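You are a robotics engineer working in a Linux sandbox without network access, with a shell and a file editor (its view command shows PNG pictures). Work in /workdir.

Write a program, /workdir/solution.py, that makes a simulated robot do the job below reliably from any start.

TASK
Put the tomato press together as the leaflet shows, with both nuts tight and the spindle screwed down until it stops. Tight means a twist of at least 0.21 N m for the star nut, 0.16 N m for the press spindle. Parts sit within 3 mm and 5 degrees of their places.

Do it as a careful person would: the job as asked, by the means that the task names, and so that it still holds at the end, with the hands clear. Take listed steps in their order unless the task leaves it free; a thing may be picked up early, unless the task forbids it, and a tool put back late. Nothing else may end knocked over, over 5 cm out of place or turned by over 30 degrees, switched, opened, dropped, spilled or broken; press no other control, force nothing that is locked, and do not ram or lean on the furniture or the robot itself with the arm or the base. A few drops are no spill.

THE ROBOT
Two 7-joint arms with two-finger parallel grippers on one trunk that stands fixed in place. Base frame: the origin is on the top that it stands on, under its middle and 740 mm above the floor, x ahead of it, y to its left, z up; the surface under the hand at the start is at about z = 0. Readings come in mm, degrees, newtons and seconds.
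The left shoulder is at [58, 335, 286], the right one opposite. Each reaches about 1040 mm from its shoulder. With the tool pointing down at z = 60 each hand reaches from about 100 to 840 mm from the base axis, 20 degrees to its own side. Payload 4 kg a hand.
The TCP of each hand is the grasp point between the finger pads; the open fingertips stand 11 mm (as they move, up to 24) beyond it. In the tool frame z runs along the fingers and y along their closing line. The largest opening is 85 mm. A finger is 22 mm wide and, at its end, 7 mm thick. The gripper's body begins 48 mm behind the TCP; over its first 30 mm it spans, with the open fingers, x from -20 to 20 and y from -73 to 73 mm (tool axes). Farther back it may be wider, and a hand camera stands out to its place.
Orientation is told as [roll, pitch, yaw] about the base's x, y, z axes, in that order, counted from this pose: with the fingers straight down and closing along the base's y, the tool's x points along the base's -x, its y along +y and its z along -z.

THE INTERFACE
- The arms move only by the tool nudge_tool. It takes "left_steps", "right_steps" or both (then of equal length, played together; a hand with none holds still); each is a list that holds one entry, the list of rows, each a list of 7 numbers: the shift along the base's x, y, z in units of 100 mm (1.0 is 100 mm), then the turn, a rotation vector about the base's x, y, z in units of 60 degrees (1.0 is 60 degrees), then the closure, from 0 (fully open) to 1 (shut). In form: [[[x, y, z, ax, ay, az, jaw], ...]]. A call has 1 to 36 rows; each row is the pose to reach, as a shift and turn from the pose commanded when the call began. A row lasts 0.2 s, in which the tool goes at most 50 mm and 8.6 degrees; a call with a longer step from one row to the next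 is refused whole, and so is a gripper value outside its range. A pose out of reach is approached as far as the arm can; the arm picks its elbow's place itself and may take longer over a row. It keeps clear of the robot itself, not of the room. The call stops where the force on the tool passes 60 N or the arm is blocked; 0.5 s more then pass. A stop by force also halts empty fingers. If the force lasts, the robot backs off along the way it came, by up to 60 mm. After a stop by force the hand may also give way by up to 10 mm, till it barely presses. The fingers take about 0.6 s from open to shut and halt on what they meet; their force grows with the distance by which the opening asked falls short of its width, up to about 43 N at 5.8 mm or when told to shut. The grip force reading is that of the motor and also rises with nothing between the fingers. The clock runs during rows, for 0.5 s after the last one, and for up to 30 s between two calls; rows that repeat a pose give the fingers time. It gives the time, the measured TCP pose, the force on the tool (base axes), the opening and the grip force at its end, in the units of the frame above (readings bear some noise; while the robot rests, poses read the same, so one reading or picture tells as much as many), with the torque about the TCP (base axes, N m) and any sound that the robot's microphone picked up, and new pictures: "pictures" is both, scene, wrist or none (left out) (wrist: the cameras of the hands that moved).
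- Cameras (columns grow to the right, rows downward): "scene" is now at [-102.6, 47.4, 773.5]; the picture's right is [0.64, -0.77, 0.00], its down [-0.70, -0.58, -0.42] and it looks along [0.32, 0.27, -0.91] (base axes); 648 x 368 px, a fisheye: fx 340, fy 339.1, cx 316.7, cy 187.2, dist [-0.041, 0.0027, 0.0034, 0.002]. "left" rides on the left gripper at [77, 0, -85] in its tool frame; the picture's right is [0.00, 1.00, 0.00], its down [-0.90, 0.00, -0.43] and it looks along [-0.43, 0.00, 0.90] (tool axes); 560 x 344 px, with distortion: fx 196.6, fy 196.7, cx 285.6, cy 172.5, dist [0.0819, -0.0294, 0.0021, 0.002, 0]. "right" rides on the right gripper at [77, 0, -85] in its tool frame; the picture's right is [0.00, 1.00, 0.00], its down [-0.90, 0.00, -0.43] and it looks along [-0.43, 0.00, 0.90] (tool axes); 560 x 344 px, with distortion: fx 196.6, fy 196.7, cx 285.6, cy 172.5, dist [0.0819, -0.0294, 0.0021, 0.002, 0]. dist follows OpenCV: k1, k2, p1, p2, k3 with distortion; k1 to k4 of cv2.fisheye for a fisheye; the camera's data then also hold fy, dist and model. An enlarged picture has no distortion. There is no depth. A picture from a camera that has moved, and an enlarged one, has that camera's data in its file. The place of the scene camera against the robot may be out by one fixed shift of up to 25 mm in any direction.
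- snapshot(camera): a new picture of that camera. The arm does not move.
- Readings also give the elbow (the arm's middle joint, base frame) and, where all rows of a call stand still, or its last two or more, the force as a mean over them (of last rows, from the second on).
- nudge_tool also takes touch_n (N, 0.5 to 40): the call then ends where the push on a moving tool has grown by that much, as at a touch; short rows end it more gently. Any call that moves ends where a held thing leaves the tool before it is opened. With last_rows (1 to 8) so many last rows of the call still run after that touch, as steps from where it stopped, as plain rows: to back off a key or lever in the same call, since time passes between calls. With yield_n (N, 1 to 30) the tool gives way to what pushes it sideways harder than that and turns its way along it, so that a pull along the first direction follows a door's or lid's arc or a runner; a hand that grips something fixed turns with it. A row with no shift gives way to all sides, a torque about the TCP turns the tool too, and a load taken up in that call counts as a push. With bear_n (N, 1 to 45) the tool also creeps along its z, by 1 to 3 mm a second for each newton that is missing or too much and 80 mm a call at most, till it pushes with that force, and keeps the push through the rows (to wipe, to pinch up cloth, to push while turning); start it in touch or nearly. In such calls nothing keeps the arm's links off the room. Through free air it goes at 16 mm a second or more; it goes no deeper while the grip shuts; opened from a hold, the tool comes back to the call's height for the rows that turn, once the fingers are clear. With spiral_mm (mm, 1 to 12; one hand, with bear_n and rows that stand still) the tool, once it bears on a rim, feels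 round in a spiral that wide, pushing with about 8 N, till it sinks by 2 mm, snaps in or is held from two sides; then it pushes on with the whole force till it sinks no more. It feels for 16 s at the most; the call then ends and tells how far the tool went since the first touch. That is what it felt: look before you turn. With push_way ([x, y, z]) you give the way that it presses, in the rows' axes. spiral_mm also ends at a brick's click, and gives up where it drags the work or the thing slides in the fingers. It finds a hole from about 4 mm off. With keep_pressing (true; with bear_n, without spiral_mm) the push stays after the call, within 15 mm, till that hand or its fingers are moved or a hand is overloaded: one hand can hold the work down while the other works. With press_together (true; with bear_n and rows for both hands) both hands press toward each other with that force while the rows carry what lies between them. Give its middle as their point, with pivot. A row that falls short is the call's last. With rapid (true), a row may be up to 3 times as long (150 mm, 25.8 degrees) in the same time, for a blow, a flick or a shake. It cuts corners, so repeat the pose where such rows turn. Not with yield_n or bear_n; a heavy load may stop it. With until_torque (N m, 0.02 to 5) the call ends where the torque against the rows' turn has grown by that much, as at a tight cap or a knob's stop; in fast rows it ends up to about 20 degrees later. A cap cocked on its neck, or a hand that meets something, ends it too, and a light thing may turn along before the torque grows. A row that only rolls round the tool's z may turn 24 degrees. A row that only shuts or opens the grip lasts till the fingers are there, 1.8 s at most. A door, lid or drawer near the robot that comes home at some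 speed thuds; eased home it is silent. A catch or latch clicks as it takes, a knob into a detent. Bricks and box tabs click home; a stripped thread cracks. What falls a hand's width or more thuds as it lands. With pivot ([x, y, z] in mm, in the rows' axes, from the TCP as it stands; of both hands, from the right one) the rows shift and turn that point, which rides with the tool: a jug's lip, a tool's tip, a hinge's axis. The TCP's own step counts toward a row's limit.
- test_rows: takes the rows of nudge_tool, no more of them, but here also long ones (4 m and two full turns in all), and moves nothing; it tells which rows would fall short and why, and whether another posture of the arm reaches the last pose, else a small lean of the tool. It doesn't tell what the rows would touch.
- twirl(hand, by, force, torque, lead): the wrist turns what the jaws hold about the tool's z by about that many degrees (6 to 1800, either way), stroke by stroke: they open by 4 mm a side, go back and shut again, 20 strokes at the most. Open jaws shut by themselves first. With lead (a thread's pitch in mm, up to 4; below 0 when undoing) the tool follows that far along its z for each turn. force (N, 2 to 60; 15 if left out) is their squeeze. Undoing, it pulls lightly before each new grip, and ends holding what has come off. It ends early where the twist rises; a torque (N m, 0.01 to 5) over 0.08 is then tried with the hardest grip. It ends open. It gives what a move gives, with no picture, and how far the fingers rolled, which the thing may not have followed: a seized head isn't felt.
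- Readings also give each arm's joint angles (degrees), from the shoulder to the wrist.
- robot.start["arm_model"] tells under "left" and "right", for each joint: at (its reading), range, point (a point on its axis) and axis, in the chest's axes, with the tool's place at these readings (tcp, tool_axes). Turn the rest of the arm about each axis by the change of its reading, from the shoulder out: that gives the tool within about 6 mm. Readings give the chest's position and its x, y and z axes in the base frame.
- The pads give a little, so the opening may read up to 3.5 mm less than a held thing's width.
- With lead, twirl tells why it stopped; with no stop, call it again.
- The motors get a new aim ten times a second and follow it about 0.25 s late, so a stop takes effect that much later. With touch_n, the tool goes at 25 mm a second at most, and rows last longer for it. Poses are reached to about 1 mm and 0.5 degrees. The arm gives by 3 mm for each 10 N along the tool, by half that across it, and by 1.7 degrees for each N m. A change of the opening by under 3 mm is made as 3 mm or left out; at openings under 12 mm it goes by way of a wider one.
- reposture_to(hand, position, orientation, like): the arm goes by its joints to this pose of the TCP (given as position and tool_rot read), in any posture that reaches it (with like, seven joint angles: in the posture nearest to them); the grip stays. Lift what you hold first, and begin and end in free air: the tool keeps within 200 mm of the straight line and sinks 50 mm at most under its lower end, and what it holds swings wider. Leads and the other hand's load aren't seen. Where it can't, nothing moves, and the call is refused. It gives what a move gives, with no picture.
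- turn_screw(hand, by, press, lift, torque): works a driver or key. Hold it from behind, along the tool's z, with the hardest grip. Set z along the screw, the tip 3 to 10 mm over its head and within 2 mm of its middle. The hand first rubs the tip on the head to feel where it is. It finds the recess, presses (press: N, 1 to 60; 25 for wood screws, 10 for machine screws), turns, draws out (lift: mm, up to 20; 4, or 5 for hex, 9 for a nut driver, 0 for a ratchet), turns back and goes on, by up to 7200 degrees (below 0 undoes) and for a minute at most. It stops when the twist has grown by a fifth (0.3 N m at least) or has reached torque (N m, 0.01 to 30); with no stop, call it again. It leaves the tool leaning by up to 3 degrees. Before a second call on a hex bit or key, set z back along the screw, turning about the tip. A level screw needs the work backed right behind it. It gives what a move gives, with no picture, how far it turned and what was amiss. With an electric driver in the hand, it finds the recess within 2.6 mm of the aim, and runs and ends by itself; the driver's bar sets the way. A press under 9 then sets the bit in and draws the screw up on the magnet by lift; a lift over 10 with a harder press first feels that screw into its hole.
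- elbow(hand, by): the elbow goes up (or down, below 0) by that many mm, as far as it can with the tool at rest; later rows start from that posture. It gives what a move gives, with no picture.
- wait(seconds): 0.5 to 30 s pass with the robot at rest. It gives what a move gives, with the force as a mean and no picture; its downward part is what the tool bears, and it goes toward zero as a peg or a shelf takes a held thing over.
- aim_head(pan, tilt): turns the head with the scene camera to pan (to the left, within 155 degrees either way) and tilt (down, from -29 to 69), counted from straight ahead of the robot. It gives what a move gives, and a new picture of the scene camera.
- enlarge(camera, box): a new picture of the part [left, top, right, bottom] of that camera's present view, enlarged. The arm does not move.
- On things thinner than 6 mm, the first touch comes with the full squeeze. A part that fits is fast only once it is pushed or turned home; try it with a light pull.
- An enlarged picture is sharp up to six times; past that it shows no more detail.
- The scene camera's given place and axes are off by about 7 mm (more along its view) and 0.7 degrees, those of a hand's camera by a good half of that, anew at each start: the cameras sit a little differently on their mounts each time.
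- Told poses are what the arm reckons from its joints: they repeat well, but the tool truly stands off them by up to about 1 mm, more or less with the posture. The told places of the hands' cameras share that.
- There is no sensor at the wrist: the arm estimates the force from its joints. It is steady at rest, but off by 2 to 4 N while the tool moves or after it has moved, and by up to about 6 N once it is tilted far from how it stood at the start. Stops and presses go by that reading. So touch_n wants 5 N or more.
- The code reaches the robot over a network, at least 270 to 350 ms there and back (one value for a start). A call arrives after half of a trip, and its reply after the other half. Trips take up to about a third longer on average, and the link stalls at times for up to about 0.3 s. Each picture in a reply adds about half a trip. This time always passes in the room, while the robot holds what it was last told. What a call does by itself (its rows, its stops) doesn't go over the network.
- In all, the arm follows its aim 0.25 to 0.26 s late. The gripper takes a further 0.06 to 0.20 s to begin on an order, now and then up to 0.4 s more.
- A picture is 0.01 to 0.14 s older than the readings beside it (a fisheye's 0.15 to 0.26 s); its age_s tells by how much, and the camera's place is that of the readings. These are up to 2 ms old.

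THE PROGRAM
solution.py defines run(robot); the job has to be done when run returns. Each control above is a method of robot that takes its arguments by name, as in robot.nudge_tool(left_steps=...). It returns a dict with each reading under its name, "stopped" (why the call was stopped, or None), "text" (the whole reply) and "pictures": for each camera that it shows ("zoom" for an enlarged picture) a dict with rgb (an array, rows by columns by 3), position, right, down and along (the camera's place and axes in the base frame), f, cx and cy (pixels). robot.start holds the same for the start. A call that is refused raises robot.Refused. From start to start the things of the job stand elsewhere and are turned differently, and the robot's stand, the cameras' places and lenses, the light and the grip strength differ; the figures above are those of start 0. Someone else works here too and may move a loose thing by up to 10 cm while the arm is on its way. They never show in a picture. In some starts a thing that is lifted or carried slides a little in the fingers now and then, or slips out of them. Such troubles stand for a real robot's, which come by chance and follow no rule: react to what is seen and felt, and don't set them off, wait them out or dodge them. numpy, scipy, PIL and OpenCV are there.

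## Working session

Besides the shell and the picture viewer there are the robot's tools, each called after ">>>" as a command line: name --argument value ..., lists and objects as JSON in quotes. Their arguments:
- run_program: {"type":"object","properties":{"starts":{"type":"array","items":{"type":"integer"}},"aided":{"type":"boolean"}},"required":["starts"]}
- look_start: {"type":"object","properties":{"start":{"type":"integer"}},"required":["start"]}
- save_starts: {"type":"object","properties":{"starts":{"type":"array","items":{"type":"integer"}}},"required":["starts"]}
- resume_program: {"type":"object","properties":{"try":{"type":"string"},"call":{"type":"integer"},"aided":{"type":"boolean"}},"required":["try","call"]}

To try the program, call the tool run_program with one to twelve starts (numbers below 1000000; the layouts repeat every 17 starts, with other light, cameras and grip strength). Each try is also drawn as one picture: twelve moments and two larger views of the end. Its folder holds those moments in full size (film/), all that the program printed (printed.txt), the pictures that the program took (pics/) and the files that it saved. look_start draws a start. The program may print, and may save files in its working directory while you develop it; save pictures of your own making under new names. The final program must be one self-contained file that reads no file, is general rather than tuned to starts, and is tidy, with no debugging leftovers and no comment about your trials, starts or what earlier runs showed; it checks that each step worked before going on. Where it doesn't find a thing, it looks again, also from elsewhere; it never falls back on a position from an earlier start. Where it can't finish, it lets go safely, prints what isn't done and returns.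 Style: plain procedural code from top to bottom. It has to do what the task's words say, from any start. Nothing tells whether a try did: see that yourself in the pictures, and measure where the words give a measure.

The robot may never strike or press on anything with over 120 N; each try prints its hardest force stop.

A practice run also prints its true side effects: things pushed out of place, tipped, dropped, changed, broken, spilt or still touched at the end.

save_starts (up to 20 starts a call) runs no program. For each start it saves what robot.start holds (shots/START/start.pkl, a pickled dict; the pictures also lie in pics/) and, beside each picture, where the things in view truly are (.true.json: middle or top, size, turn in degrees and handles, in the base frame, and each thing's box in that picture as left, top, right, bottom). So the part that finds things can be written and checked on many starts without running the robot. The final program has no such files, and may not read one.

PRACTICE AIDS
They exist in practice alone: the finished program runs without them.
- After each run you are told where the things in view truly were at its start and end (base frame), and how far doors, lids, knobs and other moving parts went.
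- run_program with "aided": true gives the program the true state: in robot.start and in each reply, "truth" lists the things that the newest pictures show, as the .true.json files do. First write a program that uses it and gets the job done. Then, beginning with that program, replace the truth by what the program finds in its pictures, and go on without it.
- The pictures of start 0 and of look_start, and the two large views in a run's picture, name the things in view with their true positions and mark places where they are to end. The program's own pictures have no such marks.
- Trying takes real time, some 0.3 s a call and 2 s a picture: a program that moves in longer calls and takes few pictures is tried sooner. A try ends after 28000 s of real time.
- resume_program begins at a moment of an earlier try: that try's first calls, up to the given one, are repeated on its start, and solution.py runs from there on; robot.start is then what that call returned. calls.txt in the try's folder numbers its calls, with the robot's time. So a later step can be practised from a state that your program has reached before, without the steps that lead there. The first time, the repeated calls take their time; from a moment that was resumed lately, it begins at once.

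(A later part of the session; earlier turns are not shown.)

```bash
cd /workdir && ls runs | tail -20 && cat rep.py && python3 rep.py 013_start18 2>&1 | head -40; grep -v "fit \|pic " runs/013_start18/log.txt | awk '/STEP hoop/{f=1} f' | cut -c1-330 | head -90
```

```text
010_start9
011_start16
011_start2
011_start8
011_start9
012_start2
012_start8
012_start9
013_start17
013_start18
013_start20
013_start21
013_start22
013_start23
013_start24
013_start26
013_start28
013_start29
013_start30
013_start32
"""rep.py RUNPREFIX: one line per start with step times and events"""
import sys,glob,re
for d in sorted(glob.glob('/workdir/runs/%s_start*'%sys.argv[1]),key=lambda d:int(d.split('start')[1])):
    out=[]; t0=0; ev=[]; name='begin'
    for l in open(d+'/log.txt'):
        w=l.split(); 
        if len(w)<2: continue
        t=float(w[0])
        if w[1]=='STEP': out.append('%s%.0f%s'%(name,t-t0,'('+''.join(ev)+')' if ''.join(ev) not in ('','P','PP') else '')); t0=t; ev=[]; name=w[2][:2]
        for k,c in dict(pick='P',drag='D',lost='L',spiral='s',REFUSED='R',FAIL='!FAIL',no='n',Traceback='!EXC',gone='g',SOUND='*').items():
            if w[1]==k: ev.append(c)
        if w[1]=='STOPPED' and w[2]!='twirl': ev.append('X')
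        if w[1]=='pic' and w[3]=='search': ev.append('?')
    out.append('%s%.0f(%s)'%(name,t-t0,''.join(ev)))
    s=int(d.split('start')[1]); print(s,'L%d'%(s%17),' '.join(out))
1021 STEP hoop 0 cpu 49
1021   by joints 2 [-15.  14. -33. 126.  11.  42.  37.] [ 52.  11.  -1. 128.   0.  41.  82.]
1032  pick hoop left [187.4 146.7   8. ] aim None lean 0.0 open 30.5 TRUE-est [-0.4  0.3  0. ] yaw -137.0 tilt 0 z [0.0, 17.0]
1035   feel  [0.1 0.1 0.1] [-0.1  0.2  1.1]
1037   gap 18.8 [-0.4  0.1  0.9] [ 0.3 -0.2  0.3]
1038   lifted 18.8 [-1.   1.3 -1.5] [-0.26, -0.13, -0.21]
1043   load hoop [-0.5 -0.2 -1. ] [0.1 0.2 0. ] support 0.97 TRUE-est [ 0.3  0.3 -0.3] yaw -137.0 tilt 0 z [132.0, 150.0]
1043   base [-0.   0.2  0.5] [-0.   0.   0.1] -0.3 support 0.87 TRUE-est [ 0.9 -1.   0.3] yaw -135.0 tilt 0 z [0.0, 112.0]
1046   feel  [-0.3 -0.   0.2] [ 0.5 -0.4 -1.1]
1046   load hoop [ 0.  -0.1 -0.1] [0. 0. 0.] support 0.97 TRUE-est [ 0.3 -0.2 -0.9] yaw -137.0 tilt 0 z [123.0, 141.0]
1046   base [ 0.2 -0.1  0.4] [-0.  -0.   0.1] 0.1 support 0.87 TRUE-est [ 0.7 -0.9 -0.2] yaw -135.0 tilt 0 z [0.0, 112.0]
1050   feel stopped in row 5  [0.4 0.1 4.9] [-1.9 -1.4  0.3]
1050   seat height -1.4
1053   sits [-0.1  0.4 -0.7] [-0.4 -0.2 -0.2] support 0.98 TRUE-est [ 0.9  0.9 -2.1] yaw -137.0 tilt 0 z [104.0, 121.0]
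1053 STEP yoke 0 cpu 50
1058  pick yoke left [654.4 435.6  32. ] aim None lean 0.0 open 33.6 TRUE-est [-0.4 -0.6 -0. ] yaw -135.0 tilt 0 z [0.0, 64.0]
1062   feel  [0.3 0.1 0.6] [-0.4 -0.2  1. ]
1063   gap 22.0 [-0.4 -0.1  1.2] [ 0.3 -0.3  0.6]
1064   lifted 22.0 [-0.2  0.  -4.2] [0.16, -0.06, 0.14]
1070   load yoke [1.  0.1 0.5] [-0.  -0.3 -0.1] support 0.84 TRUE-est [ 0.3  0.  -0. ] yaw -135.0 tilt 0 z [135.0, 200.0]
1070   base [ 0.  -0.2 -0.5] [ 0.  -0.  -0.3] -0.4 support 0.82 TRUE-est [ 0.6 -0.6  0.4] yaw -135.0 tilt 0 z [0.0, 112.0]
1074   feel  [-0.5 -0.7 -0.5] [-0.8  0.  -2.9]
1074   load yoke [ 0.6  0.  -0.3] [ 0.  -0.1 -0. ] support 0.75 TRUE-est [ 0.9  0.  -0.5] yaw -135.0 tilt 0 z [118.0, 182.0]
1074   base [-0.4 -0.1  0.3] [ 0.   0.  -0.1] -0.1 support 0.75 TRUE-est [ 1.1 -0.6  0.1] yaw -135.0 tilt 0 z [0.0, 112.0]
1078   feel stopped in row 8  [0.2 0.1 6.2] [-0.5 -0.8 -2.8]
1078   seat height 0.2
1081   sits [-0.9  0.1  0.9] [ 0.   0.1 -0.1] support 0.88 TRUE-est [ 1.3  0.2 -0.1] yaw -135.0 tilt 0 z [88.0, 152.0]
1081 STEP nut 0 cpu 51
1089  pick nut left [152.2 280.3  11. ] aim 1 lean 40.0 open 40 TRUE-est [ -52.2 -288.3    0. ] yaw 48.0 tilt 0 z [0.0, 22.0]
1092   feel  [0.6 0.  0.9] [-0.9 -1.1  0.4]
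1094   gap 29.6 [-1.5 -0.3 -0.1] [ 0.7 -0.3  0.8]
1096   lifted 29.6 [-0.6  0.5 -0.6] [0.12, 0.12, -0.19]
1101   load nut [ 0.6 -0.1 -0.2] [-0.  0.  0.] support 0.96 TRUE-est [-148.4 -471.  -127.8] yaw 48.0 tilt 0 z [0.0, 22.0]
1101    gone nut [102.6  -7.   11. ] shown 1.00 own 0.44 bare 0.00
1104   load nut [-0.2 -0.   0.4] [-0.1  0.   0. ] support 0.94 TRUE-est [-147.9 -470.   -17.4] yaw 48.0 tilt 0 z [0.0, 22.0]
1107   feel stopped in row 2  [0.5 0.6 2. ] [-0.5 -0.5  0.8]
1114  pick nut left [247.7 462.7  11. ] aim None lean 6.0 open 40 TRUE-est [-147.7 -470.7    0. ] yaw 48.0 tilt 0 z [0.0, 22.0]
1118   feel  [ 1.3 -0.6  0.8] [ 0.1 -1.3  1.3]
1119   gap 27.6 [ 0.1 -1.2  1.5] [ 1.2 -0.5  0.7]
1121   lifted 27.6 [ 0.1 -1.5 -0.6] [0.2, 0.07, -0.11]
1125   load nut [ 1.   0.  -1.9] [0. 0. 0.] support 0.74 TRUE-est [-204.9 -205.  -167.5] yaw 48.0 tilt 0 z [0.0, 22.0]
1125   base [ 0.4  0.2 -0.3] [-0.   0.   0.3] -0.4 support 0.81 TRUE-est [ 0.7 -0.8  0.3] yaw -135.0 tilt 0 z [0.0, 112.0]
1130   feel  [-0.2 -0.3 -0.7] [-0.7  0.9  0.8]
1130   load nut [ 0.   0.  -0.1] [ 0. -0.  0.] support 0.70 TRUE-est [-205.1 -204.7 -118. ] yaw 48.0 tilt 0 z [0.0, 22.0]
1130   base [ 0.1 -0.9  0.3] [-0.   0.  -0.3] -0.1 support 0.78 TRUE-est [0.5 0.  0.1] yaw -135.0 tilt 0 z [0.0, 112.0]
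1134   feel stopped in row 3  [ 1.3 -0.7  7. ] [-0.3 -0.3  1.8]
1134   seat height 1.0
1200   twirl , 704.1] | chest position: [-0.1, -0.0, 285.7] | chest axes: [[1.0, 0.0, 0.0], [0.0, 1.0, 0.0], [0.0, 0.0, 1.0]] | head pan, tilt: [16.4, 68.5] | fingers rolled: 950.0 | strokes: 6 [305.8 195.7 144.6] [-22.   58.1 -96.8 123.9  55.4  81.7 175. ] [0.23, -0.05, 0.21]
1242   STOPPED twirl the grip shut on nothing
1242   twirl .0, 285.7] | chest axes: [[1.0, 0.0, 0.0], [0.0, 1.0, 0.0], [0.0, 0.0, 1.0]] | head pan, tilt: [16.4, 68.5] | fingers rolled: 321.0 | strokes: 3 | stopped: the grip shut on nothing [305.1 193.8 150. ] [-21.6  39.9 -80.7 123.1  44.4  65.2 125. ] [0.4, 0.22, 0.04]
1245   sits [-0.9 -1.4  4. ] [-0.1  0.  -0. ] support 0.89 TRUE-est [-204.9 -204.6 -100.1] yaw 48.0 tilt 0 z [0.0, 22.0]
1245 STEP nut 1 cpu 53
1245   by joints 2 [-25.  37. -86. 119.  39.  71. 129.] [35.  3. -0. 81. -0. 91.  0.]
1256    new nut score 0.39
1264  pick nut left [100.8  -8.3  11. ] aim None lean 6.0 open 40 TRUE-est [-0.8  0.3  0. ] yaw 48.0 tilt 0 z [0.0, 22.0]
1267   feel  [-0.1 -0.2 -0.1] [-0.3  0.   1.3]
1269   gap 30.0 [-0.3  0.1  1.6] [-0.3 -0.1 -0.2]
1270   lifted 30.0 [-1.  -1.3 -0.1] [0.31, -0.06, -0.05]
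1275   load nut [ 0.7  0.  -1. ] [ 0.  0. -0.] support 0.83 TRUE-est [-0.2 -2.1 -0.8] yaw 138.0 tilt 0 z [166.0, 188.0]
1275   base [ 0.6  0.8 -0.2] [-0.  -0.   0.3] -0.3 support 0.75 TRUE-est [-0.1 -0.7  0.3] yaw -135.0 tilt 0 z [0.0, 112.0]
1280   feel  [-0.6 -0.8 -0.5] [-0.7 -0.1  0.6]
1280   load nut [ 0.4 -0.1 -0.6] [ 0.  0. -0.] support 0.83 TRUE-est [ 0.  -1.7 -0.8] yaw 138.0 tilt 0 z [118.0, 140.0]
1280   base [-0.4 -0.5 -0.6] [ 0. -0. -0.] -0.9 support 0.78 TRUE-est [ 0.3 -0.2  0.8] yaw -135.0 tilt 0 z [0.0, 112.0]
1284   feel stopped in row 3  [0.1 1.  6.9] [-1.  -0.2  1.8]
1284   seat height 0.9
1351   twirl  704.2] | chest position: [-0.1, -0.0, 285.7] | chest axes: [[1.0, 0.0, 0.0], [0.0, 1.0, 0.0], [0.0, 0.0, 1.0]] | head pan, tilt: [16.4, 68.5] | fingers rolled: 1010.0 | strokes: 6 [495.7 390.4 140. ] [-48.8  45.1 -61.4  99.9  38.3  60.2 175.7] [0.3, 0.12, 0.11]
1422   twirl , 704.1] | chest position: [-0.1, -0.0, 285.7] | chest axes: [[1.0, 0.0, 0.0], [0.0, 1.0, 0.0], [0.0, 0.0, 1.0]] | head pan, tilt: [16.4, 68.5] | fingers rolled: 900.0 | strokes: 6 [495.8 389.8 138.2] [-47.2  44.2 -59.6 100.2  38.2  59.7 175.3] [0.17, -0.03, 0.04]
1462   STOPPED twirl the twist at the wrist rose to the torque asked for
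1462   twirl 0, 0.0, 0.0], [0.0, 1.0, 0.0], [0.0, 0.0, 1.0]] | head pan, tilt: [16.4, 68.5] | fingers rolled: 284.0 | strokes: 4 | stopped: the twist at the wrist rose to the torque asked for [495.8 389.9 137.9] [-29.9  32.5 -27.4 101.   12.4  50.5  80. ] [0.4, -0.21, 0.11]
1465   sits [-0.3  0.4  0.4] [ 0.  -0.1  0. ] support 0.84 TRUE-est [ 0.6 -0.5  0.7] yaw 122.0 tilt 0 z [100.0, 122.0]
1465 STEP spindle 0 cpu 55
1474  pick spindle left [ 305.8 -100.8   17.9] aim 1 lean 0.0 open 64 
1478   feel  [ 0.3 -0.1  0.5] [-0.9 -0.5  0.1]
1480   gap 54.8 [-1.6 -0.6  0.2] [ 0.3 -0.   0.5]
1481   lifted 54.8 [-0.4  0.5 -0.2] [0.18, 0.06, 0.09]
1483   load spindle [-3.4  0.2  4.6] [-0. -0.  0.] support 0.43 
1486   load spindle [-1.  -0.1  0.8] [ 0.   0.7 -0. ] support 0.42 
1489   feel  [-0.5  0.6  0.4] [-0.9 -1.1  0.7]
1492   by joints None [ 72.  48. -11.  77.   9.  56. -74.] [ 135.   63.   37.   86.   42.   63. -129.]
1492   by joints None [ 72.  48. -11.  77.   9.  56. -74.] [ 135.   63.   37.   86.   42.   63. -129.]
1492   by joints None [ 72.  48. -11.  77.   9.  56. -74.] [ 135.   63.   37.   86.   42.   63. -114.]
1492   by joints 2 [ 72.  48. -11.  77.   9.  56. -74.] [ 79.  43.   0.  74.  -0.  63. 112.]
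1509   by joints 2 [ 77.  43.  -3.  74.   2.  63. 110.] [ 78.  47.   0.  78.  -0.  55. -68.]
1526    gone spindle [ 200.1 -229.2   17.9] shown 1.00 own 0.75 bare 0.25
1526    new spindle score 0.36
1526   by joints 2 [ 79.  48.   1.  78.  -1.  55. -67.] [ 78.  43.   0.  73.  -0.  64. 116.]
1546  pick spindle left [ 203.2 -235.7   17.9] aim 1 lean 0.0 open 64 
1550   feel  [-0.5 -0.2 -0.1] [-1.  -0.4  1.7]
1552   gap 53.6 [-1.  -0.3  1.7] [-0.5 -0.3  0.4]
1553   lifted 53.6 [-0.7 -1.  -1. ] [0.18, 0.0, 0.1]
```

```bash
cd /workdir && cat mock.py t34.py all.sh t39.py t47.py t24.py ed.py
```

```text
"""Kinematic mock of the robot with perfect sight: runs the real planning code offline."""
from t27 import *
import dev, copy
G=vars(dev)
class Refused(Exception): pass
M=dict(verbose=False)
def publish():
    r=dict(S['read'],stopped=None,text='twist',t=M['t'])
    for h in SIDE:
        T=forward(h,M['q'][h][None])[0][0]
        r[h+'_position']=T[:3,3].tolist(); r[h+'_tool_rot']=Rotation.from_matrix(T[:3,:3]@DOWN[:3,:3]).as_euler('xyz',degrees=True).tolist()
        r[h+'_joint angles']=M['q'][h].tolist(); r[h+'_finger_gap']=M['gap'][h]
    return r
class Robot:
    Refused=Refused
    def nudge_tool(self,**k):
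        h='left' if 'left_steps' in k else 'right'; rows=np.array(k[h+'_steps'][0]); T0=tool_pose(h); last=T0
        for row in rows:
            T=twist(np.r_[0,0,0,np.radians(row[3:6]*60)])@T0; T[:3,3]=T0[:3,3]+100*row[:3]
            if 'touch_n' in k and M.get('stop') is not None and T[2,3]<M['stop']: T[2,3]=M['stop']
            q,miss,pl=solve(h,T,M['q'][h][None],6); M['q'][h]=q[0]
            if miss[0]>2: M['notes'].append('short%.0f'%miss[0])
            M['t']+=max(.2,distance(last,T)/25) if 'touch_n' in k else .2; last=T
        M['t']+=.85
        want=85*(1-rows[-1,6]); T=forward(h,M['q'][h][None])[0][0]
        if want<M['gap'][h]:
            held=S['held'][h]; w=M['gap'][h] if held else 0
            if not held and want==0 and len(rows)==2:
                for th in loose(*COUNTS):
                    for g in grips_on(th['kind']):
                        P=th['pose']@g['pose']
                        if distance(P,T)<2 and angle(P,T)<2: w=g['width']
            want=max(want,w)
        M['gap'][h]=want
        return publish()
    def reposture_to(self,hand,position,orientation,like):
        M['nrep']=M.get('nrep',0)+1; M['t']+=1+np.abs(M['q'][hand]-like).max()/20; M['q'][hand]=np.array(like); return publish()
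    def twirl(self,**k):
        M['t']+=40; return dict(publish(),stopped='torque asked')
def mock_look(hand,points=None):
    M['t']+=.5
    for th in filter(None,S['held'].values()): th['pose']=tool_pose(th['hand'])@th['grip']
def mlog(*a):
    if a[0]==' drag': M['notes'].append('drag')
    if a[0]==' pick': M['notes'].append(a[1][0]+a[2][0].upper()+str(a[5] or ''))
    if M['verbose']: print('%.0f'%M['t'],*[np.round(x,1) if isinstance(x,(float,np.ndarray)) else x for x in a])
def complete(s):
    """replace the seen parts by the truth where the survey missed or misplaced them"""
    for t in truth(s):
        k=NAMES.get(t['name'])
        if k in ('yoke','nut') and len(things(k))<COUNTS[k] and all(np.linalg.norm(middle_of(x)-t['centre'])>20 for x in things(k)):
            S['things'].append(dict(kind=k,blur=1,pose=shift(*t['centre'][:2],0)@turn(Z,t['yaw'])))
def start(s,verbose=False):
    model(s); complete(s); M.update(t=40.,notes=[],verbose=verbose,gap=dict(left=0.,right=0.),q={h:joints(h) for h in SIDE})
    S.update(robot=Robot(),jaw=dict(left=1.,right=1.),shunned=[],active='left')
    G.update(look=mock_look,notice=lambda *a,**k:None,check_load=lambda h:(mock_look(h),still_held(h))[1],locate_press=lambda h,s:(mock_look(h),True)[1],search=lambda k:(M['notes'].append('search'),False)[1],log=mlog,sits=lambda *a:True,check=lambda t:'')
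    S['read']=publish()
    for h in ('right','left'):
        play(h,line(tool_pose(h),shift(0,0,LOOKOUT_HEIGHT-tool_pose(h)[2,3])@tool_pose(h)))
    survey_()
    M['t']=40.
survey_=G['job_survey']


def wrap_(name):
    f=G[name]
    def g(hand,*a,**k):
        r=f(hand,*a,**k)
        if (r is None or r is False) and M['verbose'] and (name!='way_by_rows' or len(a[-1])>1):
            print('   NO',name,hand,*[(to_polar(hand,x).round() if x.shape==(4,4) else x.round()) if isinstance(x,np.ndarray) else x for x in a])
        return r
    G[name]=g
for n_ in ('way_up','way_by_joints','way_by_rows','go_over','travel'): wrap_(n_)
from mock import *
def sim(s,verbose=False):
    start(s,verbose); out=[]; t0=time.time()
    for kind,place in JOB:
        t=M['t']; M['notes']=[]
        if verbose: print('STEP',kind,place)
        M['stop']=None; ok=do_step(kind,place)
        out.append(f"{kind[:2]}{M['t']-t:.0f}"+('' if M['notes'] in (['sL1','sL'],[kind[0]+'L']) else ''.join('/'+n for n in M['notes']))+('' if ok else 'FAIL'+str([middle_of(t).round().astype(int).tolist() for t in things(kind) if 'seat' not in t][:2])+('HELD' if S['held']['left'] or S['held']['right'] else '')))
        if not ok:
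            th=S['held']['left'] or S['held']['right'] or (loose(kind) or [None])[0]; S['held']=dict(left=None,right=None)
            if th: th.update(hand=None,seat=seats_for(kind,place)[0]); S['seated'].append(th); follow_base()
    print(s,'cpu',round(time.time()-t0),'t',round(M['t']),'rep',M.pop('nrep',0),' '.join(out),flush=True)
for s in [int(a) for a in sys.argv[1:]]: sim(s,len(sys.argv)==2)
python3 $1 0 1 2 3 4 5 6 7 8 > /tmp/o1 2>&1 &  python3 $1 9 10 11 12 13 14 15 16 > /tmp/o2 2>&1; wait; cat /tmp/o1 /tmp/o2 | cut -c1-${2:-500}
import mock,dev
from mock import *
real={k:G[k] for k in ('look','notice','check_load','locate_press','sits','search')}
start(9,True); G.update(real); G['keep']=lambda *a:None
R=records('012_start9'); p=R[12]; pic=dict(p,rgb=cv2.imdecode(p['rgb'],1))
S['camera']=dict(left=p['camera'],right=p['camera']); S['table']=p['table']; S['spout']=np.zeros(3)
S['robot'].start=pickle.load(open('shots/9/start.pkl','rb'))
def enl(camera,box):
    assert 0<=box[0]<box[2]<=560 and 0<=box[1]<box[3]<=344,box
    print(box); return dict(pictures=dict(zoom=pic))
S['robot'].enlarge=enl
plan=choose('plate',seats_for('plate'))
G['notice']=lambda *a:None
plan=approach(plan); pick(plan); G['notice']=real['notice']
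print(check_load('left'))
seat=seats_for('plate')[0]; go_over('left',press_pose()@seat@inv(plan['thing']['grip']),130)
base=dict(things('base')[0]); print(locate_press('left',seat))
if not things('base'): S['things'].append(base)
plan['thing']['seat']=seat; print(sits('left',plan['thing']))
print(search('nut'))
from dev import *
def restore(run,t):
    R=records(run); p=[p for p in R if p['t']<=t][-1]; setup(int(run.split('start')[1]))
    S.update(things=p['things'],table=p['table'],seated=[t for t in p['things'] if 'seat' in t],shunned=[],rods=dict(left=[],right=[]),active='left',spout=np.zeros(3),clutter=np.full((MAP_SIZE,MAP_SIZE),99,np.float32))
    for h in SIDE:
        S['read'][h+'_joint angles']=p['q'][h]; T=forward(h,p['q'][h][None])[0][0]
        S['read'][h+'_position']=T[:3,3]; S['read'][h+'_tool_rot']=Rotation.from_matrix(T[:3,:3]@DOWN[:3,:3]).as_euler('xyz',degrees=True)
        S['held'][h]=next((t for t in p['things'] if t.get('hand')==h),None)
    S['read'][p['hand']+'_finger_gap']=p['gap']; S['jaw']=dict(left=1-p['gap']/85,right=1.0); S['read'][OTHER_HAND[p['hand']]+'_finger_gap']=0
    note_rest(OTHER_HAND[p['hand']]); S['camera'][p['hand']]=p['camera']
    return p
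if __name__=='__main__':
    restore('013_start21',1195)
    th=[t for t in loose('stave') if lean(t['pose'])<10][0]
    for pl in (7,8,9):
      for g in usable_grips('left',th,th['pose'],FINAL)[:3]:
        tools=press_pose()@seats_for('stave',pl)@g['pose']; tools=tools[tools[:,2,2]<0]
        print(pl,'lean',lean(g['pose']).round(),to_polar('left',tools)[:,[1,3,4,5]].round().tolist(),'room',hand_room('left',tools,16,[th]),hand_room('left',tools@shift(0,0,-40),16,[th]),postures('left',tools)[1],postures('left',shift(0,0,40)@tools)[1])
from dev import *
import dev
NAMES={'basket stave':'stave','basket hoop':'hoop','press base':'base','press yoke':'yoke','pressing plate':'plate','star nut':'nut','thrust block':'block'}
def compare(s):
    out=[]
    for t in truth(s):
        k=NAMES.get(t['name']); 
        if not k: continue
        c=np.array(t['centre']); m=[middle_of(x) for x in things(k)]
        d=[np.linalg.norm(x-c) for x in m]
        if not d or min(d)>9: out.append(f"{k}@{c.astype(int).tolist()}:"+(str((m[np.argmin(d)]-c).round().astype(int).tolist()) if d else 'none'))
    r=things('room')[0]['pose']; print(s,S.get('spout'),r[:2,3].round(),heading(r[:,0]).round(1),len(things('leaflet')),{k:len(things(k)) for k in COUNTS if len(things(k))!=COUNTS[k]},out)
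if __name__=='__main__':
  ims=[]; args=[int(a) for a in sys.argv[1:]]
  if len(args)!=1: dev.log=lambda *a:None
  for s in args or range(17):
    V=survey(s); t=time.time()
    S['things']=[find_room(V),dict(kind='trunk',pose=np.eye(4))]+[dict(kind='column',pose=shift(*arm_foot(h))) for h in SIDE]; S['things']+=find_leaflets(V)
    S['seated']=[]; S['spout']=np.zeros(3); notice(V); T=time.time()-t; R=[unexplained(v) for v in V]
    compare(s); 
    if len(args)==1:
        print(np.round(T,1)); sheet([overlay(v,[(SHAPES[t['kind']],t['pose']) for t in things(*COUNTS)],1.5) for v in (V[-5],V[-3],V[-1])]+[cv2.resize(PAL[v['colour']]*v['open'][...,None],None,fx=1.5,fy=1.5) for v in (R[-5],)],2)
def sub(f,a,b,n=1):
    f='/workdir/src/'+f+'.py' if '.' not in f else f
    s=open(f).read(); assert s.count(a)>=1,(f,a); open(f,'w').write(s.replace(a,b) if n==0 else s.replace(a,b,n))
def redo(f,name,text):
    """replace the top-level function 'name' in file f by text"""
    import re
    f='/workdir/src/'+f+'.py'; s=open(f).read(); a=s.index('def '+name+'(')
    m=re.search(r'\n\n\n(?=\S)',s[a:]); b=a+m.start()+1 if m else len(s)
    open(f,'w').write(s[:a]+text.strip('\n')+'\n'+s[b:])
```

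```bash
cd /workdir && cat t46.py; python3 t46.py 2>&1 | cut -c1-260 | head -50; python3 rep.py 013
```

```text
import glob,re
for d in sorted(glob.glob('runs/013_start*')):
    L=[l for l in open(d+'/log.txt').read().split('\n') if len(l.split())>1]; n=0; seq=''
    for i,l in enumerate(L):
        w=l.split()
        if w[1]=='pick': pk=l; n+=1; seq+={'stave':'.'}.get(w[2],w[2][0])
        if w[1]=='gap': tg=float(w[0]); g=w[2]
        if w[1]=='lost':
            seq+='!'
            prev=[x for x in L[max(0,i-6):i] if 'STOPPED' in x]
            print(d[-2:],w[0],w[2],'gap',g,'after %.0f s'%(float(w[0])-tg),re.search(r'aim \S+',pk).group(0),re.sub(r'.*nudge_tool','',prev[-1])[:90] if prev else '')
    print('   ',d[-2:],seq)
17 1376 yoke gap 27.2 after 2 s aim 1 
    17 ppb.........................hhy!
    18 pb........................hynnnsss
20 442 stave gap 32.0 after 4 s aim 1  stopped in row 6 (left hand): the held thing left the tool; the commanded pose is now the
20 653 stave gap 32.0 after 13 s aim 1 653   STOPPED reposture_to stopped (left hand): the held thing left the tool; the commande
    20 pb.....!......!..........y.....hynnnsss
21 804 stave gap 10.0 after 3 s aim None  stopped in row 7 (left hand): the held thing left the tool; the commanded pose is now the
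21 1563 stave gap 32.0 after 2 s aim 1 
    21 ppb............!..........................!y..hhhyn
    22 pb..........................y...hynn
    23 pbb.......................hynnnsssss
24 342 stave gap 9.9 after 3 s aim None  stopped in row 6 (left hand): the held thing left the tool; the commanded pose is now the
24 646 stave gap 32.0 after 7 s aim 1  stopped in row 20 (left hand): the held thing left the tool; the commanded pose is now th
24 1242 yoke gap 22.1 after 1 s aim 1  stopped in row 3 (left hand): the held thing left the tool; the commanded pose is now the
24 1302 stave gap 32.0 after 6 s aim 1  stopped in row 16 (left hand): the held thing left the tool; the commanded pose is now th
    24 pb.......!..........!y..................y!..!..hhynns
26 558 stave gap 10.1 after 90 s aim None  stopped in row 16 (left hand): the held thing left the tool; the commanded pose is now th
26 1020 stave gap 10.1 after 91 s aim None  stopped in row 18 (left hand): the held thing left the tool; the commanded pose is now th
    26 pb.....!.....!...................
28 589 stave gap 10.0 after 2 s aim None  stopped in row 1 (left hand): the held thing left the tool; the commanded pose is now the
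28 735 stave gap 32.0 after 6 s aim 1  stopped in row 20 (left hand): the held thing left the tool; the commanded pose is now th
28 1093 stave gap 32.0 after 14 s aim 1  stopped in row 3 (left hand): the held thing left the tool; the commanded pose is now the
28 1149 stave gap 10.0 after 5 s aim None  stopped in row 12 (left hand): the held thing left the tool; the commanded pose is now th
    28 pb.........!....!.........!..!..................hhyn
    29 pb..................y.....hhynnnsss
30 812 stave gap 31.8 after 2 s aim 2  stopped in row 1 (left hand): the held thing left the tool; the commanded pose is now the
30 828 stave gap 31.8 after 1 s aim 2  stopped in row 3 (left hand): the held thing left the tool; the commanded pose is now the
    30 pb....................!.!........hyynnss
    32 pb.......................hynns
17 L0 begin51 pl75 bl34 st50(Ps) st197(PPsssPs) st75(PPs) st144(PPgPPs) st104(PPss) st114(P*ggPPs) st108(P*gPPs) st116(PPPs) st76(PPs) st150(DDDPPs) ho62 yo94(PL?????*g????????????????????gg????????????????????g!FAIL)
18 L1 begin56 pl71 bl30 st31 st50(Ps) st80(gPPs) st102(ggPgPss) st99(PgPPs) st129(PgPPgPs) st106(PPgPs) st85(PPgP) st101(PPPs) st81(PPs) ho32 yo28 nu164(PgP) nu220(?????P) sp277(PgPP)
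20 L3 begin56 pl51 bl28 st40 st251(gPgPsssPsss) st90(PX*LgggPgP) st110(PPPs) st125(gPX*LggPPs) st82(PgPP) st110(PPPs) st60 st116(PPPP) st89(DPP) ho29 yo37 nu195 nu213 sp260(PPP)
21 L4 begin46 pl80 bl35 st70(Ps) st92(PPs) st127(PPPPXsXs) st444(PgPsssPsssPsXssPX*LPss) st62 st107(PPgPs) st57 st305(PPggPgPgPgPgPggPPPPPPPP!FAIL) st103(gPPXss) st142(gPLgPPP) ho206(PPsssP) yo29 nu88(P)
22 L5 begin45 pl48 bl30 st289(PPssXsPsssPs) st106(PPss) st119(PggPPs) st191(gPPsXssPXs) st111(gPgPsXsXs) st133(PPPss) st56 st110(PPggPP) st189(PPsssPs) st133(gPPPPs) ho31 yo49(PXs) nu204 nu156(P)
23 L6 begin40(nnnnn) pl50 bl80(ggPP) st162(gPgPPss) st125(PPsXss) st91(gPPs) st94(PPs) st155(PgPPsss) st75(PPs) st82(PgPs) st115(PPPs) st61(PgP) st77 ho28(gP) yo30 nu223 nu231(?????PP) sp144(PgPPPP!FAIL)
24 L7 begin55 pl65 bl29 st64 st83(gPPP) st107(PPX*LPgP) st99(PPPs) st64(gPP) st55 st114(PX*LPgPgP) st209(PggPPPgPPPgPPs) st270(gPgPPPggDPPsXssP) st164(gPXLP*ggPX*L??????????gPP) ho49 yo27 nu214(PXs) nu216 sp90(P)
26 L9 begin57 pl50 bl28 st286(PsssPsssPss) st974(PPXsssX*LPggPsssPsssPsssPsssX*LgPPsssgPsssgPXsssgPs) st104(PPss) st81(PPP) st115(PPssXs) st141(PPgPssXs) st95(PPPs) st19(P)
28 L11 begin50 pl48 bl30 st313(PPsssPsssPss) st78(PPs) st125(PggPPXLPs) st73 st85(PX*LPP) st125(gPPgP) st141(PPgPss) st242(PX*LggPggPX*LPggggPgDgPgPs) st203(ggggPgg????????????????????ggPPPPPgPgPgg!FAIL) st186(?????g???????????????ggggPgPggPgg????????????????????ggggPPgP!FAIL) ho74(ggPP) yo29(gP) nu161(P)
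29 L12 begin51 pl49(gP) bl36 st95(PPs) st89(gPPs) st80(ggPPs) st85(PPs) st95(PPs) st116(gPgPPs) st115(PPss) st115(gPggPPs) st145(ggPPPgPs) st112(?????PPsXs) ho55(PgP) yo33 nu209 nu238 sp205(PPRP)
30 L13 begin43(nn) pl53 bl40 st53 st83(PPs) st59(PgP) st83(PPP) st228(PPgggPsssPss) st75(PPP) st76(PPP) st133(PXLPXLgPPggPs) st62 st162(PPsssP) ho74(Pss) yo61(PgP) nu212 nu221 sp207(PPXs)
32 L15 begin51 pl73(gP) bl30 st72(gPP) st60 st68(PgP) st66(PgP) st110(PPPs) st80(PggPP) st84(PPP) st86(PPs) st59 st86(DPgP) ho30 yo30 nu169(ggP) nu212 sp167(gggP)
```

```bash
cd /workdir && grep -h " lost " runs/013_start*/log.txt | tr '\n' ';'; echo; cat dev.py | head -80; cat t45.py t50.py
```

```text
1376   lost yoke 22.0;442   lost stave 0.0;653   lost stave 0.0;804   lost stave 0.0;1563   lost stave 22.4;342   lost stave 0.0;646   lost stave 0.0;1242   lost yoke 0.0;1302   lost stave 0.0;558   lost stave 0.0;1020   lost stave 0.0;589   lost stave 0.0;735   lost stave 0.0;1093   lost stave 0.0;1149   lost stave 0.0;812   lost stave 0.0;828   lost stave 0.0;
import json,pickle,glob,sys,time,os
for _f in sorted(glob.glob('/workdir/src/[a-y]_*.py')): exec(compile(open(_f).read(),_f,'exec'))
job_survey=survey
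np.set_printoptions(precision=2,suppress=True,linewidth=170)
MOUNT=np.eye(4); MOUNT[:3,:3]=np.array([[0,1,0],[-.9028,0,-.43],[-.43,0,.9028]]).T; MOUNT[:3,3]=77,0,-85
def rawview(p,rgb,fix=np.eye(4),opening=85.2):
    cam=np.eye(4); cam[:3,:3]=np.array([p['right'],p['down'],p['along']]).T; cam[:3,3]=p['position']
    c=cam@fix
    v=dict(told=cam,eye=c[:3,3],axes=c[:3,:3],f=p['f'],centre=np.array([p['cx'],p['cy']])-.5,tone=tones(rgb),rgb=rgb)
    v['open']=np.pad(np.ones((340,556),np.uint8),2)
    if opening is not None: v['open']&=~covered(v,[(hand_solids(opening)[:7],c@inv(MOUNT))],3)
    return v
def loadview(f,fix=np.eye(4),opening=85.2):
    return rawview(json.load(open(f[:-4]+'.json')),cv2.imread(f)[...,::-1].copy(),fix,opening)
def setfix(v,fix):
    c=v['told']@fix; v['eye']=c[:3,3]; v['axes']=c[:3,:3]
def overlay(v,items,sc=2,others=(),gamma=1):
    im=cv2.resize((255*(v['rgb'][...,::-1]/255.)**gamma).astype('u1'),None,fx=sc,fy=sc,interpolation=cv2.INTER_CUBIC)
    for n,(sh,pose) in enumerate(items):
        i=shown_edges(sh,pose,v,others); i=i[in_sight(v,apply(pose,sh['points'][i]))] if len(i) else i; px=project(v,apply(pose,sh['points'][i]))[0]
        for p in (px+.5)*sc-.5: cv2.circle(im,(int(round(p[0])),int(round(p[1]))),1,[(0,255,0),(255,255,0),(255,0,255),(0,255,255)][n%4],-1)
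    return im
def sheet(ims,cols,f='/workdir/pics/a.png'):
    H=max(i.shape[0] for i in ims);W=max(i.shape[1] for i in ims)
    M=np.zeros(((len(ims)+cols-1)//cols*H,cols*W,3),np.uint8)
    for k,i in enumerate(ims): M[k//cols*H:k//cols*H+i.shape[0],k%cols*W:k%cols*W+i.shape[1]]=i
    cv2.imwrite(f,M)
def plane(v,o,a,b,ur,vr,s,gs=10,gamma=1):
    U,V=np.meshgrid(np.arange(ur[0],ur[1],1/s),np.arange(vr[0],vr[1],1/s))
    im=lookup(v['rgb'][...,::-1].copy(),project(v,np.array(o)+U[...,None]*np.array(a)+V[...,None]*np.array(b))[0])
    im=(255*(im/255.)**gamma).astype('u1'); g=im.copy()
    for x in range(-600,600,gs):
        cv2.line(g,(int((x-ur[0])*s),0),(int((x-ur[0])*s),5000),(0,255,255),1);cv2.line(g,(0,int((x-vr[0])*s)),(5000,int((x-vr[0])*s)),(0,255,255),1)
    im=cv2.addWeighted(im,.75,g,.25,0)
    for x in range(-600,600,gs):
        cv2.putText(im,str(x),(int((x-ur[0])*s)-8,10),0,.33,(255,255,0));cv2.putText(im,str(x),(0,int((x-vr[0])*s)+3),0,.33,(255,255,0))
    return im
from scipy.optimize import least_squares
import builtins
def parfit(build,par,free,views,fixes=None,reaches=(4,3,2,1.5,1,.7,.7),verbose=True):
    """build(par)->[(shape,pose)]; fixes: name->list of views whose hand-eye twist is par[name+i]"""
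    G=globals(); par=dict(par)
    def setcams(p):
        for n,vs in (fixes or {}).items():
            for v in vs: setfix(v,twist(np.array([p[n+str(i)] for i in range(6)])*np.repeat([1,np.pi/180],3)))
    for reach in reaches:
        rec=[]; G['round']=lambda x:(rec.append(builtins.round(x)),rec[-1])[1]
        items=build(par); setcams(par); obs=[]
        for v in views:
            for n,(sh,pose) in enumerate(items):
                if 'only' in v and n not in v['only']: continue
                i=shown_edges(sh,pose,v,[(s['solids'],q) for m,(s,q) in enumerate(items) if m!=n and 'only' not in v])
                if len(i): i=i[in_sight(v,apply(pose,sh['points'][i]))]
                if len(i)<3: continue
                px,nm,off,cl,dp=find_edges(v,apply(pose,sh['points'][i]),sh['along'][i]@pose[:3,:3].T,reach)
                obs.append((v,n,i,px+nm*off[:,None],nm,np.sqrt(cl)*dp/v['f']))
        def res(x):
            p=dict(par,**dict(zip(free,x))); it=iter(rec); G['round']=lambda x:next(it)
            items=build(p); setcams(p)
            return np.concatenate([((project(v,apply(items[n][1],items[n][0]['points'][i]))[0]-px)*nm).sum(1)*w for v,n,i,px,nm,w in obs]+[(x-x0)*.05])
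        x0=np.array([par[k] for k in free],float)
        r=least_squares(res,x0,loss='cauchy',f_scale=reach/5,max_nfev=6,diff_step=None)
        par.update(zip(free,r.x)); del G['round']
    setcams(par)
    if verbose: print('med',np.median(np.abs(r.fun)).round(3),{k:float(np.round(par[k],2)) for k in free})
    return par
def told_mount(start,hand):
    d=pickle.load(open(f'/workdir/shots/{start}/start.pkl','rb')); S['read']=d; p=d['pictures'][hand]
    return inv(tool_pose(hand))@rawview(p,p['rgb'])['told']
def six(p,n): return twist(np.array([p[n+str(i)] for i in range(6)])*np.repeat([1,np.pi/180],3))
def fingers(p):
    L=[]
    for s in (1,-1):
        m=np.array([1,s,1])
        for pts in ([[11,p['yi'],6],[11,p['yi'],p['zb']],[11,p['yo'],p['zb']],[11,p['yo'],p['zt']],[11,p['yi'],p['zt']]],
                    [[-11,p['fy'],6],[-11,p['fy'],-20]],[[7,p['fy'],p['zf']],[-6,p['fy'],p['zf']]],
                    [[11,0,p['mv']],[11,p['m1'],p['mz']],[11,p['m2'],p['mz']],[11,p['m2'],p['mz']-2.5]]):
            L.append((np.array(pts)*m,X))
        L.append((closed(ring(p['hr'],0,8))[:,[2,0,1]]+[11,s*p['hy'],p['hz']],X))
    return make_shape([cuboid(-1,1,-1,1,-200,-199,'dark','')],L,1.5)
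import glob,re,collections
C=collections.Counter(); ex=collections.defaultdict(list)
for d in sorted(glob.glob('runs/013_start*')):
    L=open(d+'/log.txt').read().split('\n'); tag=''
    for i,l in enumerate(L):
        w=l.split()
        if len(w)<3: continue
        if w[1]=='pic': tag=w[3]; pic=w[2]
        if w[1]=='gone':
            sh,own,bare=map(float,re.search(r'shown (\S+) own (\S+) bare (\S+)',l).groups())
            fit=L[i-1].split()[1]=='fit' and L[i-1].split()[2]==w[2] and bare<=0.6
            j=i+1; new=False
            while j<len(L) and len(L[j].split())>1 and L[j].split()[1]!='pic':
                new|=L[j].split()[1:3]==['new',w[2]]; j+=1
            k=(w[2],tag,'bare' if bare>0.6 else 'fit', 'refound' if new else '-')
            C[k]+=1; ex[k].append('%s:%s'%(d[-2:],pic)+(' '+re.sub(r'.*blur','',L[i-1]).replace('support','s').replace('shown','sh').replace('own','o').replace('bare','b') if fit else ''))
for k,n in sorted(C.items()): print(k,n,'; '.join(ex[k][:40 if k[2]=='fit' else 6:4 if n>12 else 1][:7]))
from dev import *
import collections
L=pickle.load(open('loads.pkl','rb')); last=None; E=collections.defaultdict(list)
import dev; dev.SL,dev.SR=float(sys.argv[3]),float(sys.argv[4]); kinds=sys.argv[1].split(','); step=int(sys.argv[2]) if len(sys.argv)>2 else 1
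for n,p in enumerate(L):
    th=p['thing']; key=(p['run'],th['origin'][0,3])
    if key!=last: nominal=th['grip']; k=0
    last=key; k+=1
    name=th['kind']+('W' if th['kind']=='stave' and th['width']>15 else '')
    if name not in kinds or not p['true'] or n%step or k>2: continue
    v=view_of(p); mid=SHAPES[th['kind']]['middle'][None]
    true=apply(inv(p['tool']),np.array([p['true']['centre']]))[0]
    e0=true-apply(nominal,mid)[0]
    if np.linalg.norm(e0)>40: continue
    pose,sup=fit_load(dict(th,grip=nominal),v); g=inv(p['tool'])@pose
    e1=true-apply(g,mid)[0]; tl=p['true']['tilt']; tl=min(tl,180-tl)
    E[name].append(np.r_[e0[[0,2]],e1[[0,2]],lean(p['tool']@nominal)-tl,lean(pose)-tl,rotvec(nominal,g)[1],sup])
    if len(sys.argv)>5 and (np.abs(e1).max()>2.5 or abs(E[name][-1][5])>2): print(n,p['run'][9:],int(p['t']),name,E[name][-1].round(1))
for k,e in E.items():
    e=np.array(e); print(k,len(e),'e0 xz, e1 xz, tilt0, tilt1, rot, sup'); print(' mean',e.mean(0)); print(' std ',e.std(0))
    s=np.abs(e[:,:2]).max(1)>2.2
    if s.any(): print(' slipped',s.sum(),np.abs(e[s]).mean(0))
```

```bash
cd /workdir && sed -n 80,140p dev.py; cat t27.py; python3 t45.py | cut -c1-420; time python3 t24.py
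```

```text
    return make_shape([cuboid(-1,1,-1,1,-200,-199,'dark','')],L,1.5)
def records(run):
    out=[]; f=open(f'/workdir/runs/{run}/views.pkl','rb')
    while True:
        try: out.append(pickle.load(f))
        except EOFError: return out
def setup(start):
    joint_table.cache_clear()
    d=pickle.load(open(f'/workdir/shots/{start%17}/start.pkl','rb'))
    S.update(read=dict(d),arm=d['arm_model'],chest=np.array(d['chest position']),things=[],held=dict(left=None,right=None),jaw=dict(left=0.,right=0.),told={},camera={})
def view_of(p,hand=True):
    S.setdefault('camera',{})[p['hand']]=p['camera']
    v=make_view(p['hand'],p['tool'],dict(p,rgb=cv2.imdecode(p['rgb'],1)),p['gap'] if hand else None); v['told']=camera_pose(p); return v
def truth(start):
    T={}
    for c in ['scene','left','right']:
        for t in json.load(open(f'/workdir/shots/{start%17}/pics/000_{c}.true.json'))['things']: T[(t['name'],tuple(t['centre']))]=t
    return list(T.values())
def log(*a): print(*a)
def run_of(s): return f'009_start{s}' if s<9 else f'010_start{s}'
PAL=np.zeros((256,3),'u1'); PAL[[1,2,4,8,16,32,64]]=[(90,90,90),(0,220,255),(0,90,150),(0,0,255),(160,0,0),(255,255,255),(0,120,0)]
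def survey(s):
    setup(s); S['table']={}; V=[view_of(p) for p in records(run_of(s)) if p['tag']=='survey']
    learn_table_tone(V); [sort_colours(v) for v in V]; return V

NAMES={'basket stave':'stave','basket hoop':'hoop','press base':'base','press yoke':'yoke','pressing plate':'plate','star nut':'nut','thrust block':'block'}
def true_of(p,thing):
    c=[t for t in p['truth'] if NAMES.get(t['name'])==thing['kind']]
    if not c: return ''
    t=min(c,key=lambda t:np.linalg.norm(np.array(t['centre'])-middle_of(thing)))
    return 'TRUE-est %s yaw %s tilt %s z %s'%(np.round(np.array(t['centre'])-middle_of(thing),1),t['yaw'],t['tilt'],t['foot_top_z'])
from t24 import *
import dev
dev.log=lambda *a:None
def model(s):
    f=f'/tmp/model{s}.pkl'
    if not os.path.exists(f):
        V=survey(s); S['seated']=[]
        S['things']=[find_room(V),dict(kind='trunk',pose=np.eye(4))]+[dict(kind='column',arm=h,pose=shift(*arm_foot(h))) for h in SIDE]; S['things']+=find_leaflets(V)
        notice(V); map_clutter(V); compare(s); pickle.dump((S['things'],S['clutter']),open(f,'wb'))
    setup(s); S['things'],S['clutter']=pickle.load(open(f,'rb')); S['seated']=[]; S['rods']=dict(left=[],right=[])
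if __name__=='__main__':
    for s in [int(a) for a in sys.argv[1:]]: model(s)
('holder', 'examine', 'bare', '-') 1 22:118
('holder', 'examine', 'fit', '-') 7 18:49  2.19 s 0.93 sh 1.00 o 0.48 b 0.00; 18:133  2.29 s 0.89 sh 1.00 o 0.43 b 0.14; 21:154  2.41 s 0.72 sh 1.00 o 0.05 b 0.29; 22:215  1.54 s 0.14 sh 0.79 o 0.87 b 0.07; 24:220  2.20 s 0.77 sh 1.00 o 0.62 b 0.05; 30:84  1.65 s 0.40 sh 0.91 o 0.52 b 0.33; 32:194  1.31 s 0.57 sh 0.85 o 0.09 b 0.09
('holder', 'examine', 'fit', 'refound') 1 30:160  1.98 s 0.39 sh 0.90 o 0.58 b 0.26
('holder', 'lower', 'bare', '-') 2 22:78; 30:48
('nut', 'examine', 'bare', '-') 2 23:176; 32:95
('nut', 'examine', 'fit', '-') 29 18:37  1.60 s 0.96 sh 1.00 o 0.31 b 0.00; 20:62  2.24 s 0.78 sh 1.00 o 0.50 b 0.00; 23:26  1.50 s 0.89 sh 1.00 o 0.35 b 0.00; 26:134  0.84 s 0.98 sh 0.60 o 0.44 b 0.56; 28:201  2.32 s 0.31 sh 0.94 o 0.00 b 0.00; 28:266  2.08 s 0.33 sh 0.94 o 0.00 b 0.00; 29:49  1.49 s 0.95 sh 0.94 o 0.31 b 0.00
('nut', 'examine', 'fit', 'refound') 4 20:69  1.45 s 0.89 sh 1.00 o 0.56 b 0.00; 32:23  2.45 s 0.47 sh 0.94 o 0.67 b 0.20; 32:52  2.33 s 0.89 sh 1.00 o 0.25 b 0.06; 32:180  2.04 s 0.12 sh 0.62 o 0.60 b 0.40
('nut', 'lower', 'bare', '-') 2 29:183; 32:62
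('nut', 'lower', 'fit', '-') 2 18:186  2.08 s 0.90 sh 1.00 o 0.31 b 0.00; 28:78  2.38 s 0.25 sh 0.94 o 0.50 b 0.38
('nut', 'search', 'fit', 'refound') 1 28:250  1.68 s 0.28 sh 0.94 o 1.00 b 0.00
('plate', 'examine', 'bare', 'refound') 1 29:10
('rack', 'examine', 'fit', '-') 4 20:62  2.17 s 0.97 sh 0.76 o 0.60 b 0.00; 20:98  1.91 s 0.97 sh 0.87 o 0.31 b 0.06; 21:183  2.33 s 0.92 sh 0.85 o 0.32 b 0.11; 22:177  1.68 s 0.92 sh 1.00 o 0.58 b 0.05
('rack', 'examine', 'fit', 'refound') 1 23:94  2.15 s 0.85 sh 0.71 o 0.62 b 0.00
('spindle', 'examine', 'bare', '-') 1 32:95
('spindle', 'examine', 'bare', 'refound') 1 32:194
('spindle', 'examine', 'fit', '-') 4 18:70  2.46 s 0.31 sh 1.00 o 0.00 b 0.00; 28:242  2.48 s 0.52 sh 1.00 o 0.30 b 0.00; 28:310  2.31 s 0.56 sh 1.00 o 0.00 b 0.00; 32:9  1.55 s 0.60 sh 0.95 o 0.42 b 0.00
('spindle', 'examine', 'fit', 'refound') 4 18:213  0.60 s 0.42 sh 1.00 o 0.75 b 0.25; 23:220  1.45 s 0.23 sh 0.79 o 0.60 b 0.40; 32:180  2.12 s 0.29 sh 0.65 o 0.77 b 0.15; 32:195  1.08 s 0.32 sh 1.00 o 0.94 b 0.00
('stave', 'examine', 'bare', '-') 4 28:122; 28:244; 28:324; 29:154
('stave', 'examine', 'bare', 'refound') 15 17:83; 21:249
('stave', 'examine', 'fit', '-') 27 20:62  1.72 s 0.50 sh 1.00 o 0.28 b 0.00; 21:198  2.36 s 0.58 sh 0.75 o 0.33 b 0.06; 23:31  1.34 s 0.32 sh 1.00 o 0.83 b 0.00; 28:177  1.99 s 0.15 sh 0.67 o 0.67 b 0.33; 28:207  1.54 s 0.18 sh 1.00 o 1.00 b 0.00; 28:280  1.86 s 0.12 sh 0.50 o 0.50 b 0.50; 29:85  1.27 s 0.87 sh 1.00 o 0.33 b 0.00
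('stave', 'examine', 'fit', 'refound') 38 18:55  0.55 s 0.97 sh 1.00 o 0.50 b 0.00; 21:78  1.40 s 0.87 sh 1.00 o 0.00 b 0.00; 21:266  1.58 s 0.39 sh 0.83 o 0.67 b 0.33; 24:90  1.16 s 0.26 sh 1.00 o 0.56 b 0.44; 24:174  1.82 s 0.34 sh 0.50 o 1.00 b 0.00; 26:243  1.26 s 0.79 sh 1.00 o 0.33 b 0.00; 28:186  1.23 s 0.38 sh 0.85 o 0.64 b 0.36
('stave', 'lower', 'bare', '-') 1 28:131
('stave', 'lower', 'bare', 'refound') 1 28:192
('stave', 'lower', 'fit', 'refound') 2 24:139  1.92 s 0.06 sh 0.83 o 0.33 b 0.53; 28:78  1.59 s 0.25 sh 1.00 o 0.50 b 0.33
('yoke', 'examine', 'fit', '-') 3 17:218  2.08 s 0.20 sh 0.83 o 0.48 b 0.32; 17:240  1.65 s 0.18 sh 0.82 o 0.78 b 0.09; 17:261  1.78 s 0.37 sh 0.87 o 0.42 b 0.04
('yoke', 'examine', 'fit', 'refound') 2 17:239  1.78 s 0.37 sh 0.87 o 0.54 b 0.12; 30:218  1.40 s 0.20 sh 0.89 o 0.76 b 0.12
('yoke', 'lower', 'fit', '-') 2 23:125  2.46 s 0.42 sh 1.00 o 0.54 b 0.00; 23:154  2.43 s 0.43 sh 1.00 o 0.56 b 0.00
('yoke', 'search', 'bare', 'refound') 1 24:234
0 [-10.38   1.02  -0.  ] [ -94. 1200.] 0.1 2 {'yoke': 0} ['yoke@[197, 1166, 32]:none']
1 [-2.89  2.92  0.  ] [554. 965.] -45.0 1 {} ['stave@[746, 450, 5]:[-2, 9, 0]']
2 [-16.98  16.73  -0.  ] [482. 961.] -45.3 1 {} []
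3 [-17.83  18.02   0.  ] [541. 904.] -44.4 1 {} []
4 [-17.39  17.17   0.  ] [410. 890.] -45.1 1 {'stave': 9} ['stave@[419, 399, 30]:[0, 2, -13]', 'stave@[50, 437, 5]:[184, -39, 0]']
5 [-13.88  -0.11  -0.  ] [ -86. 1119.] -0.3 2 {} []
6 [0.2  9.12 0.  ] [ -95. 1069.] 0.1 2 {} []
7 [-16.55  16.64   0.  ] [545. 965.] -44.8 1 {} []
8 [-13.08  -0.12  -0.  ] [ -90. 1073.] 0.0 2 {'stave': 9} ['stave@[310, 771, 5]:[5, -20, 0]', 'stave@[317, 740, 15]:[-2, 11, -10]']
9 [-19.06  -0.18   0.  ] [ -94. 1166.] -0.0 2 {} []
10 [-11.39  -2.39   0.  ] [ -92. 1173.] 0.1 2 {} []
11 [-19.5   -0.03  -0.  ] [ -94. 1069.] -0.0 2 {} []
12 [-17.27   0.06  -0.  ] [ -95. 1168.] 0.2 2 {'nut': 1} ['nut@[52, 445, 11]:[71, 134, 0]']
13 [ 0.68  9.7  -0.  ] [ -91. 1213.] -0.0 2 {} ['stave@[203, 1143, 5]:[-1, -11, 0]']
14 [-21.19   0.12   0.  ] [ -89. 1163.] -0.2 2 {'nut': 1} []
15 [-15.82  15.7    0.  ] [483. 962.] -45.4 1 {'holder': 0} []
16 [-3.2   3.21  0.  ] [551. 960.] -45.2 1 {} []
real	2m39.370s
user	3m2.653s
sys	0m0.480s
```

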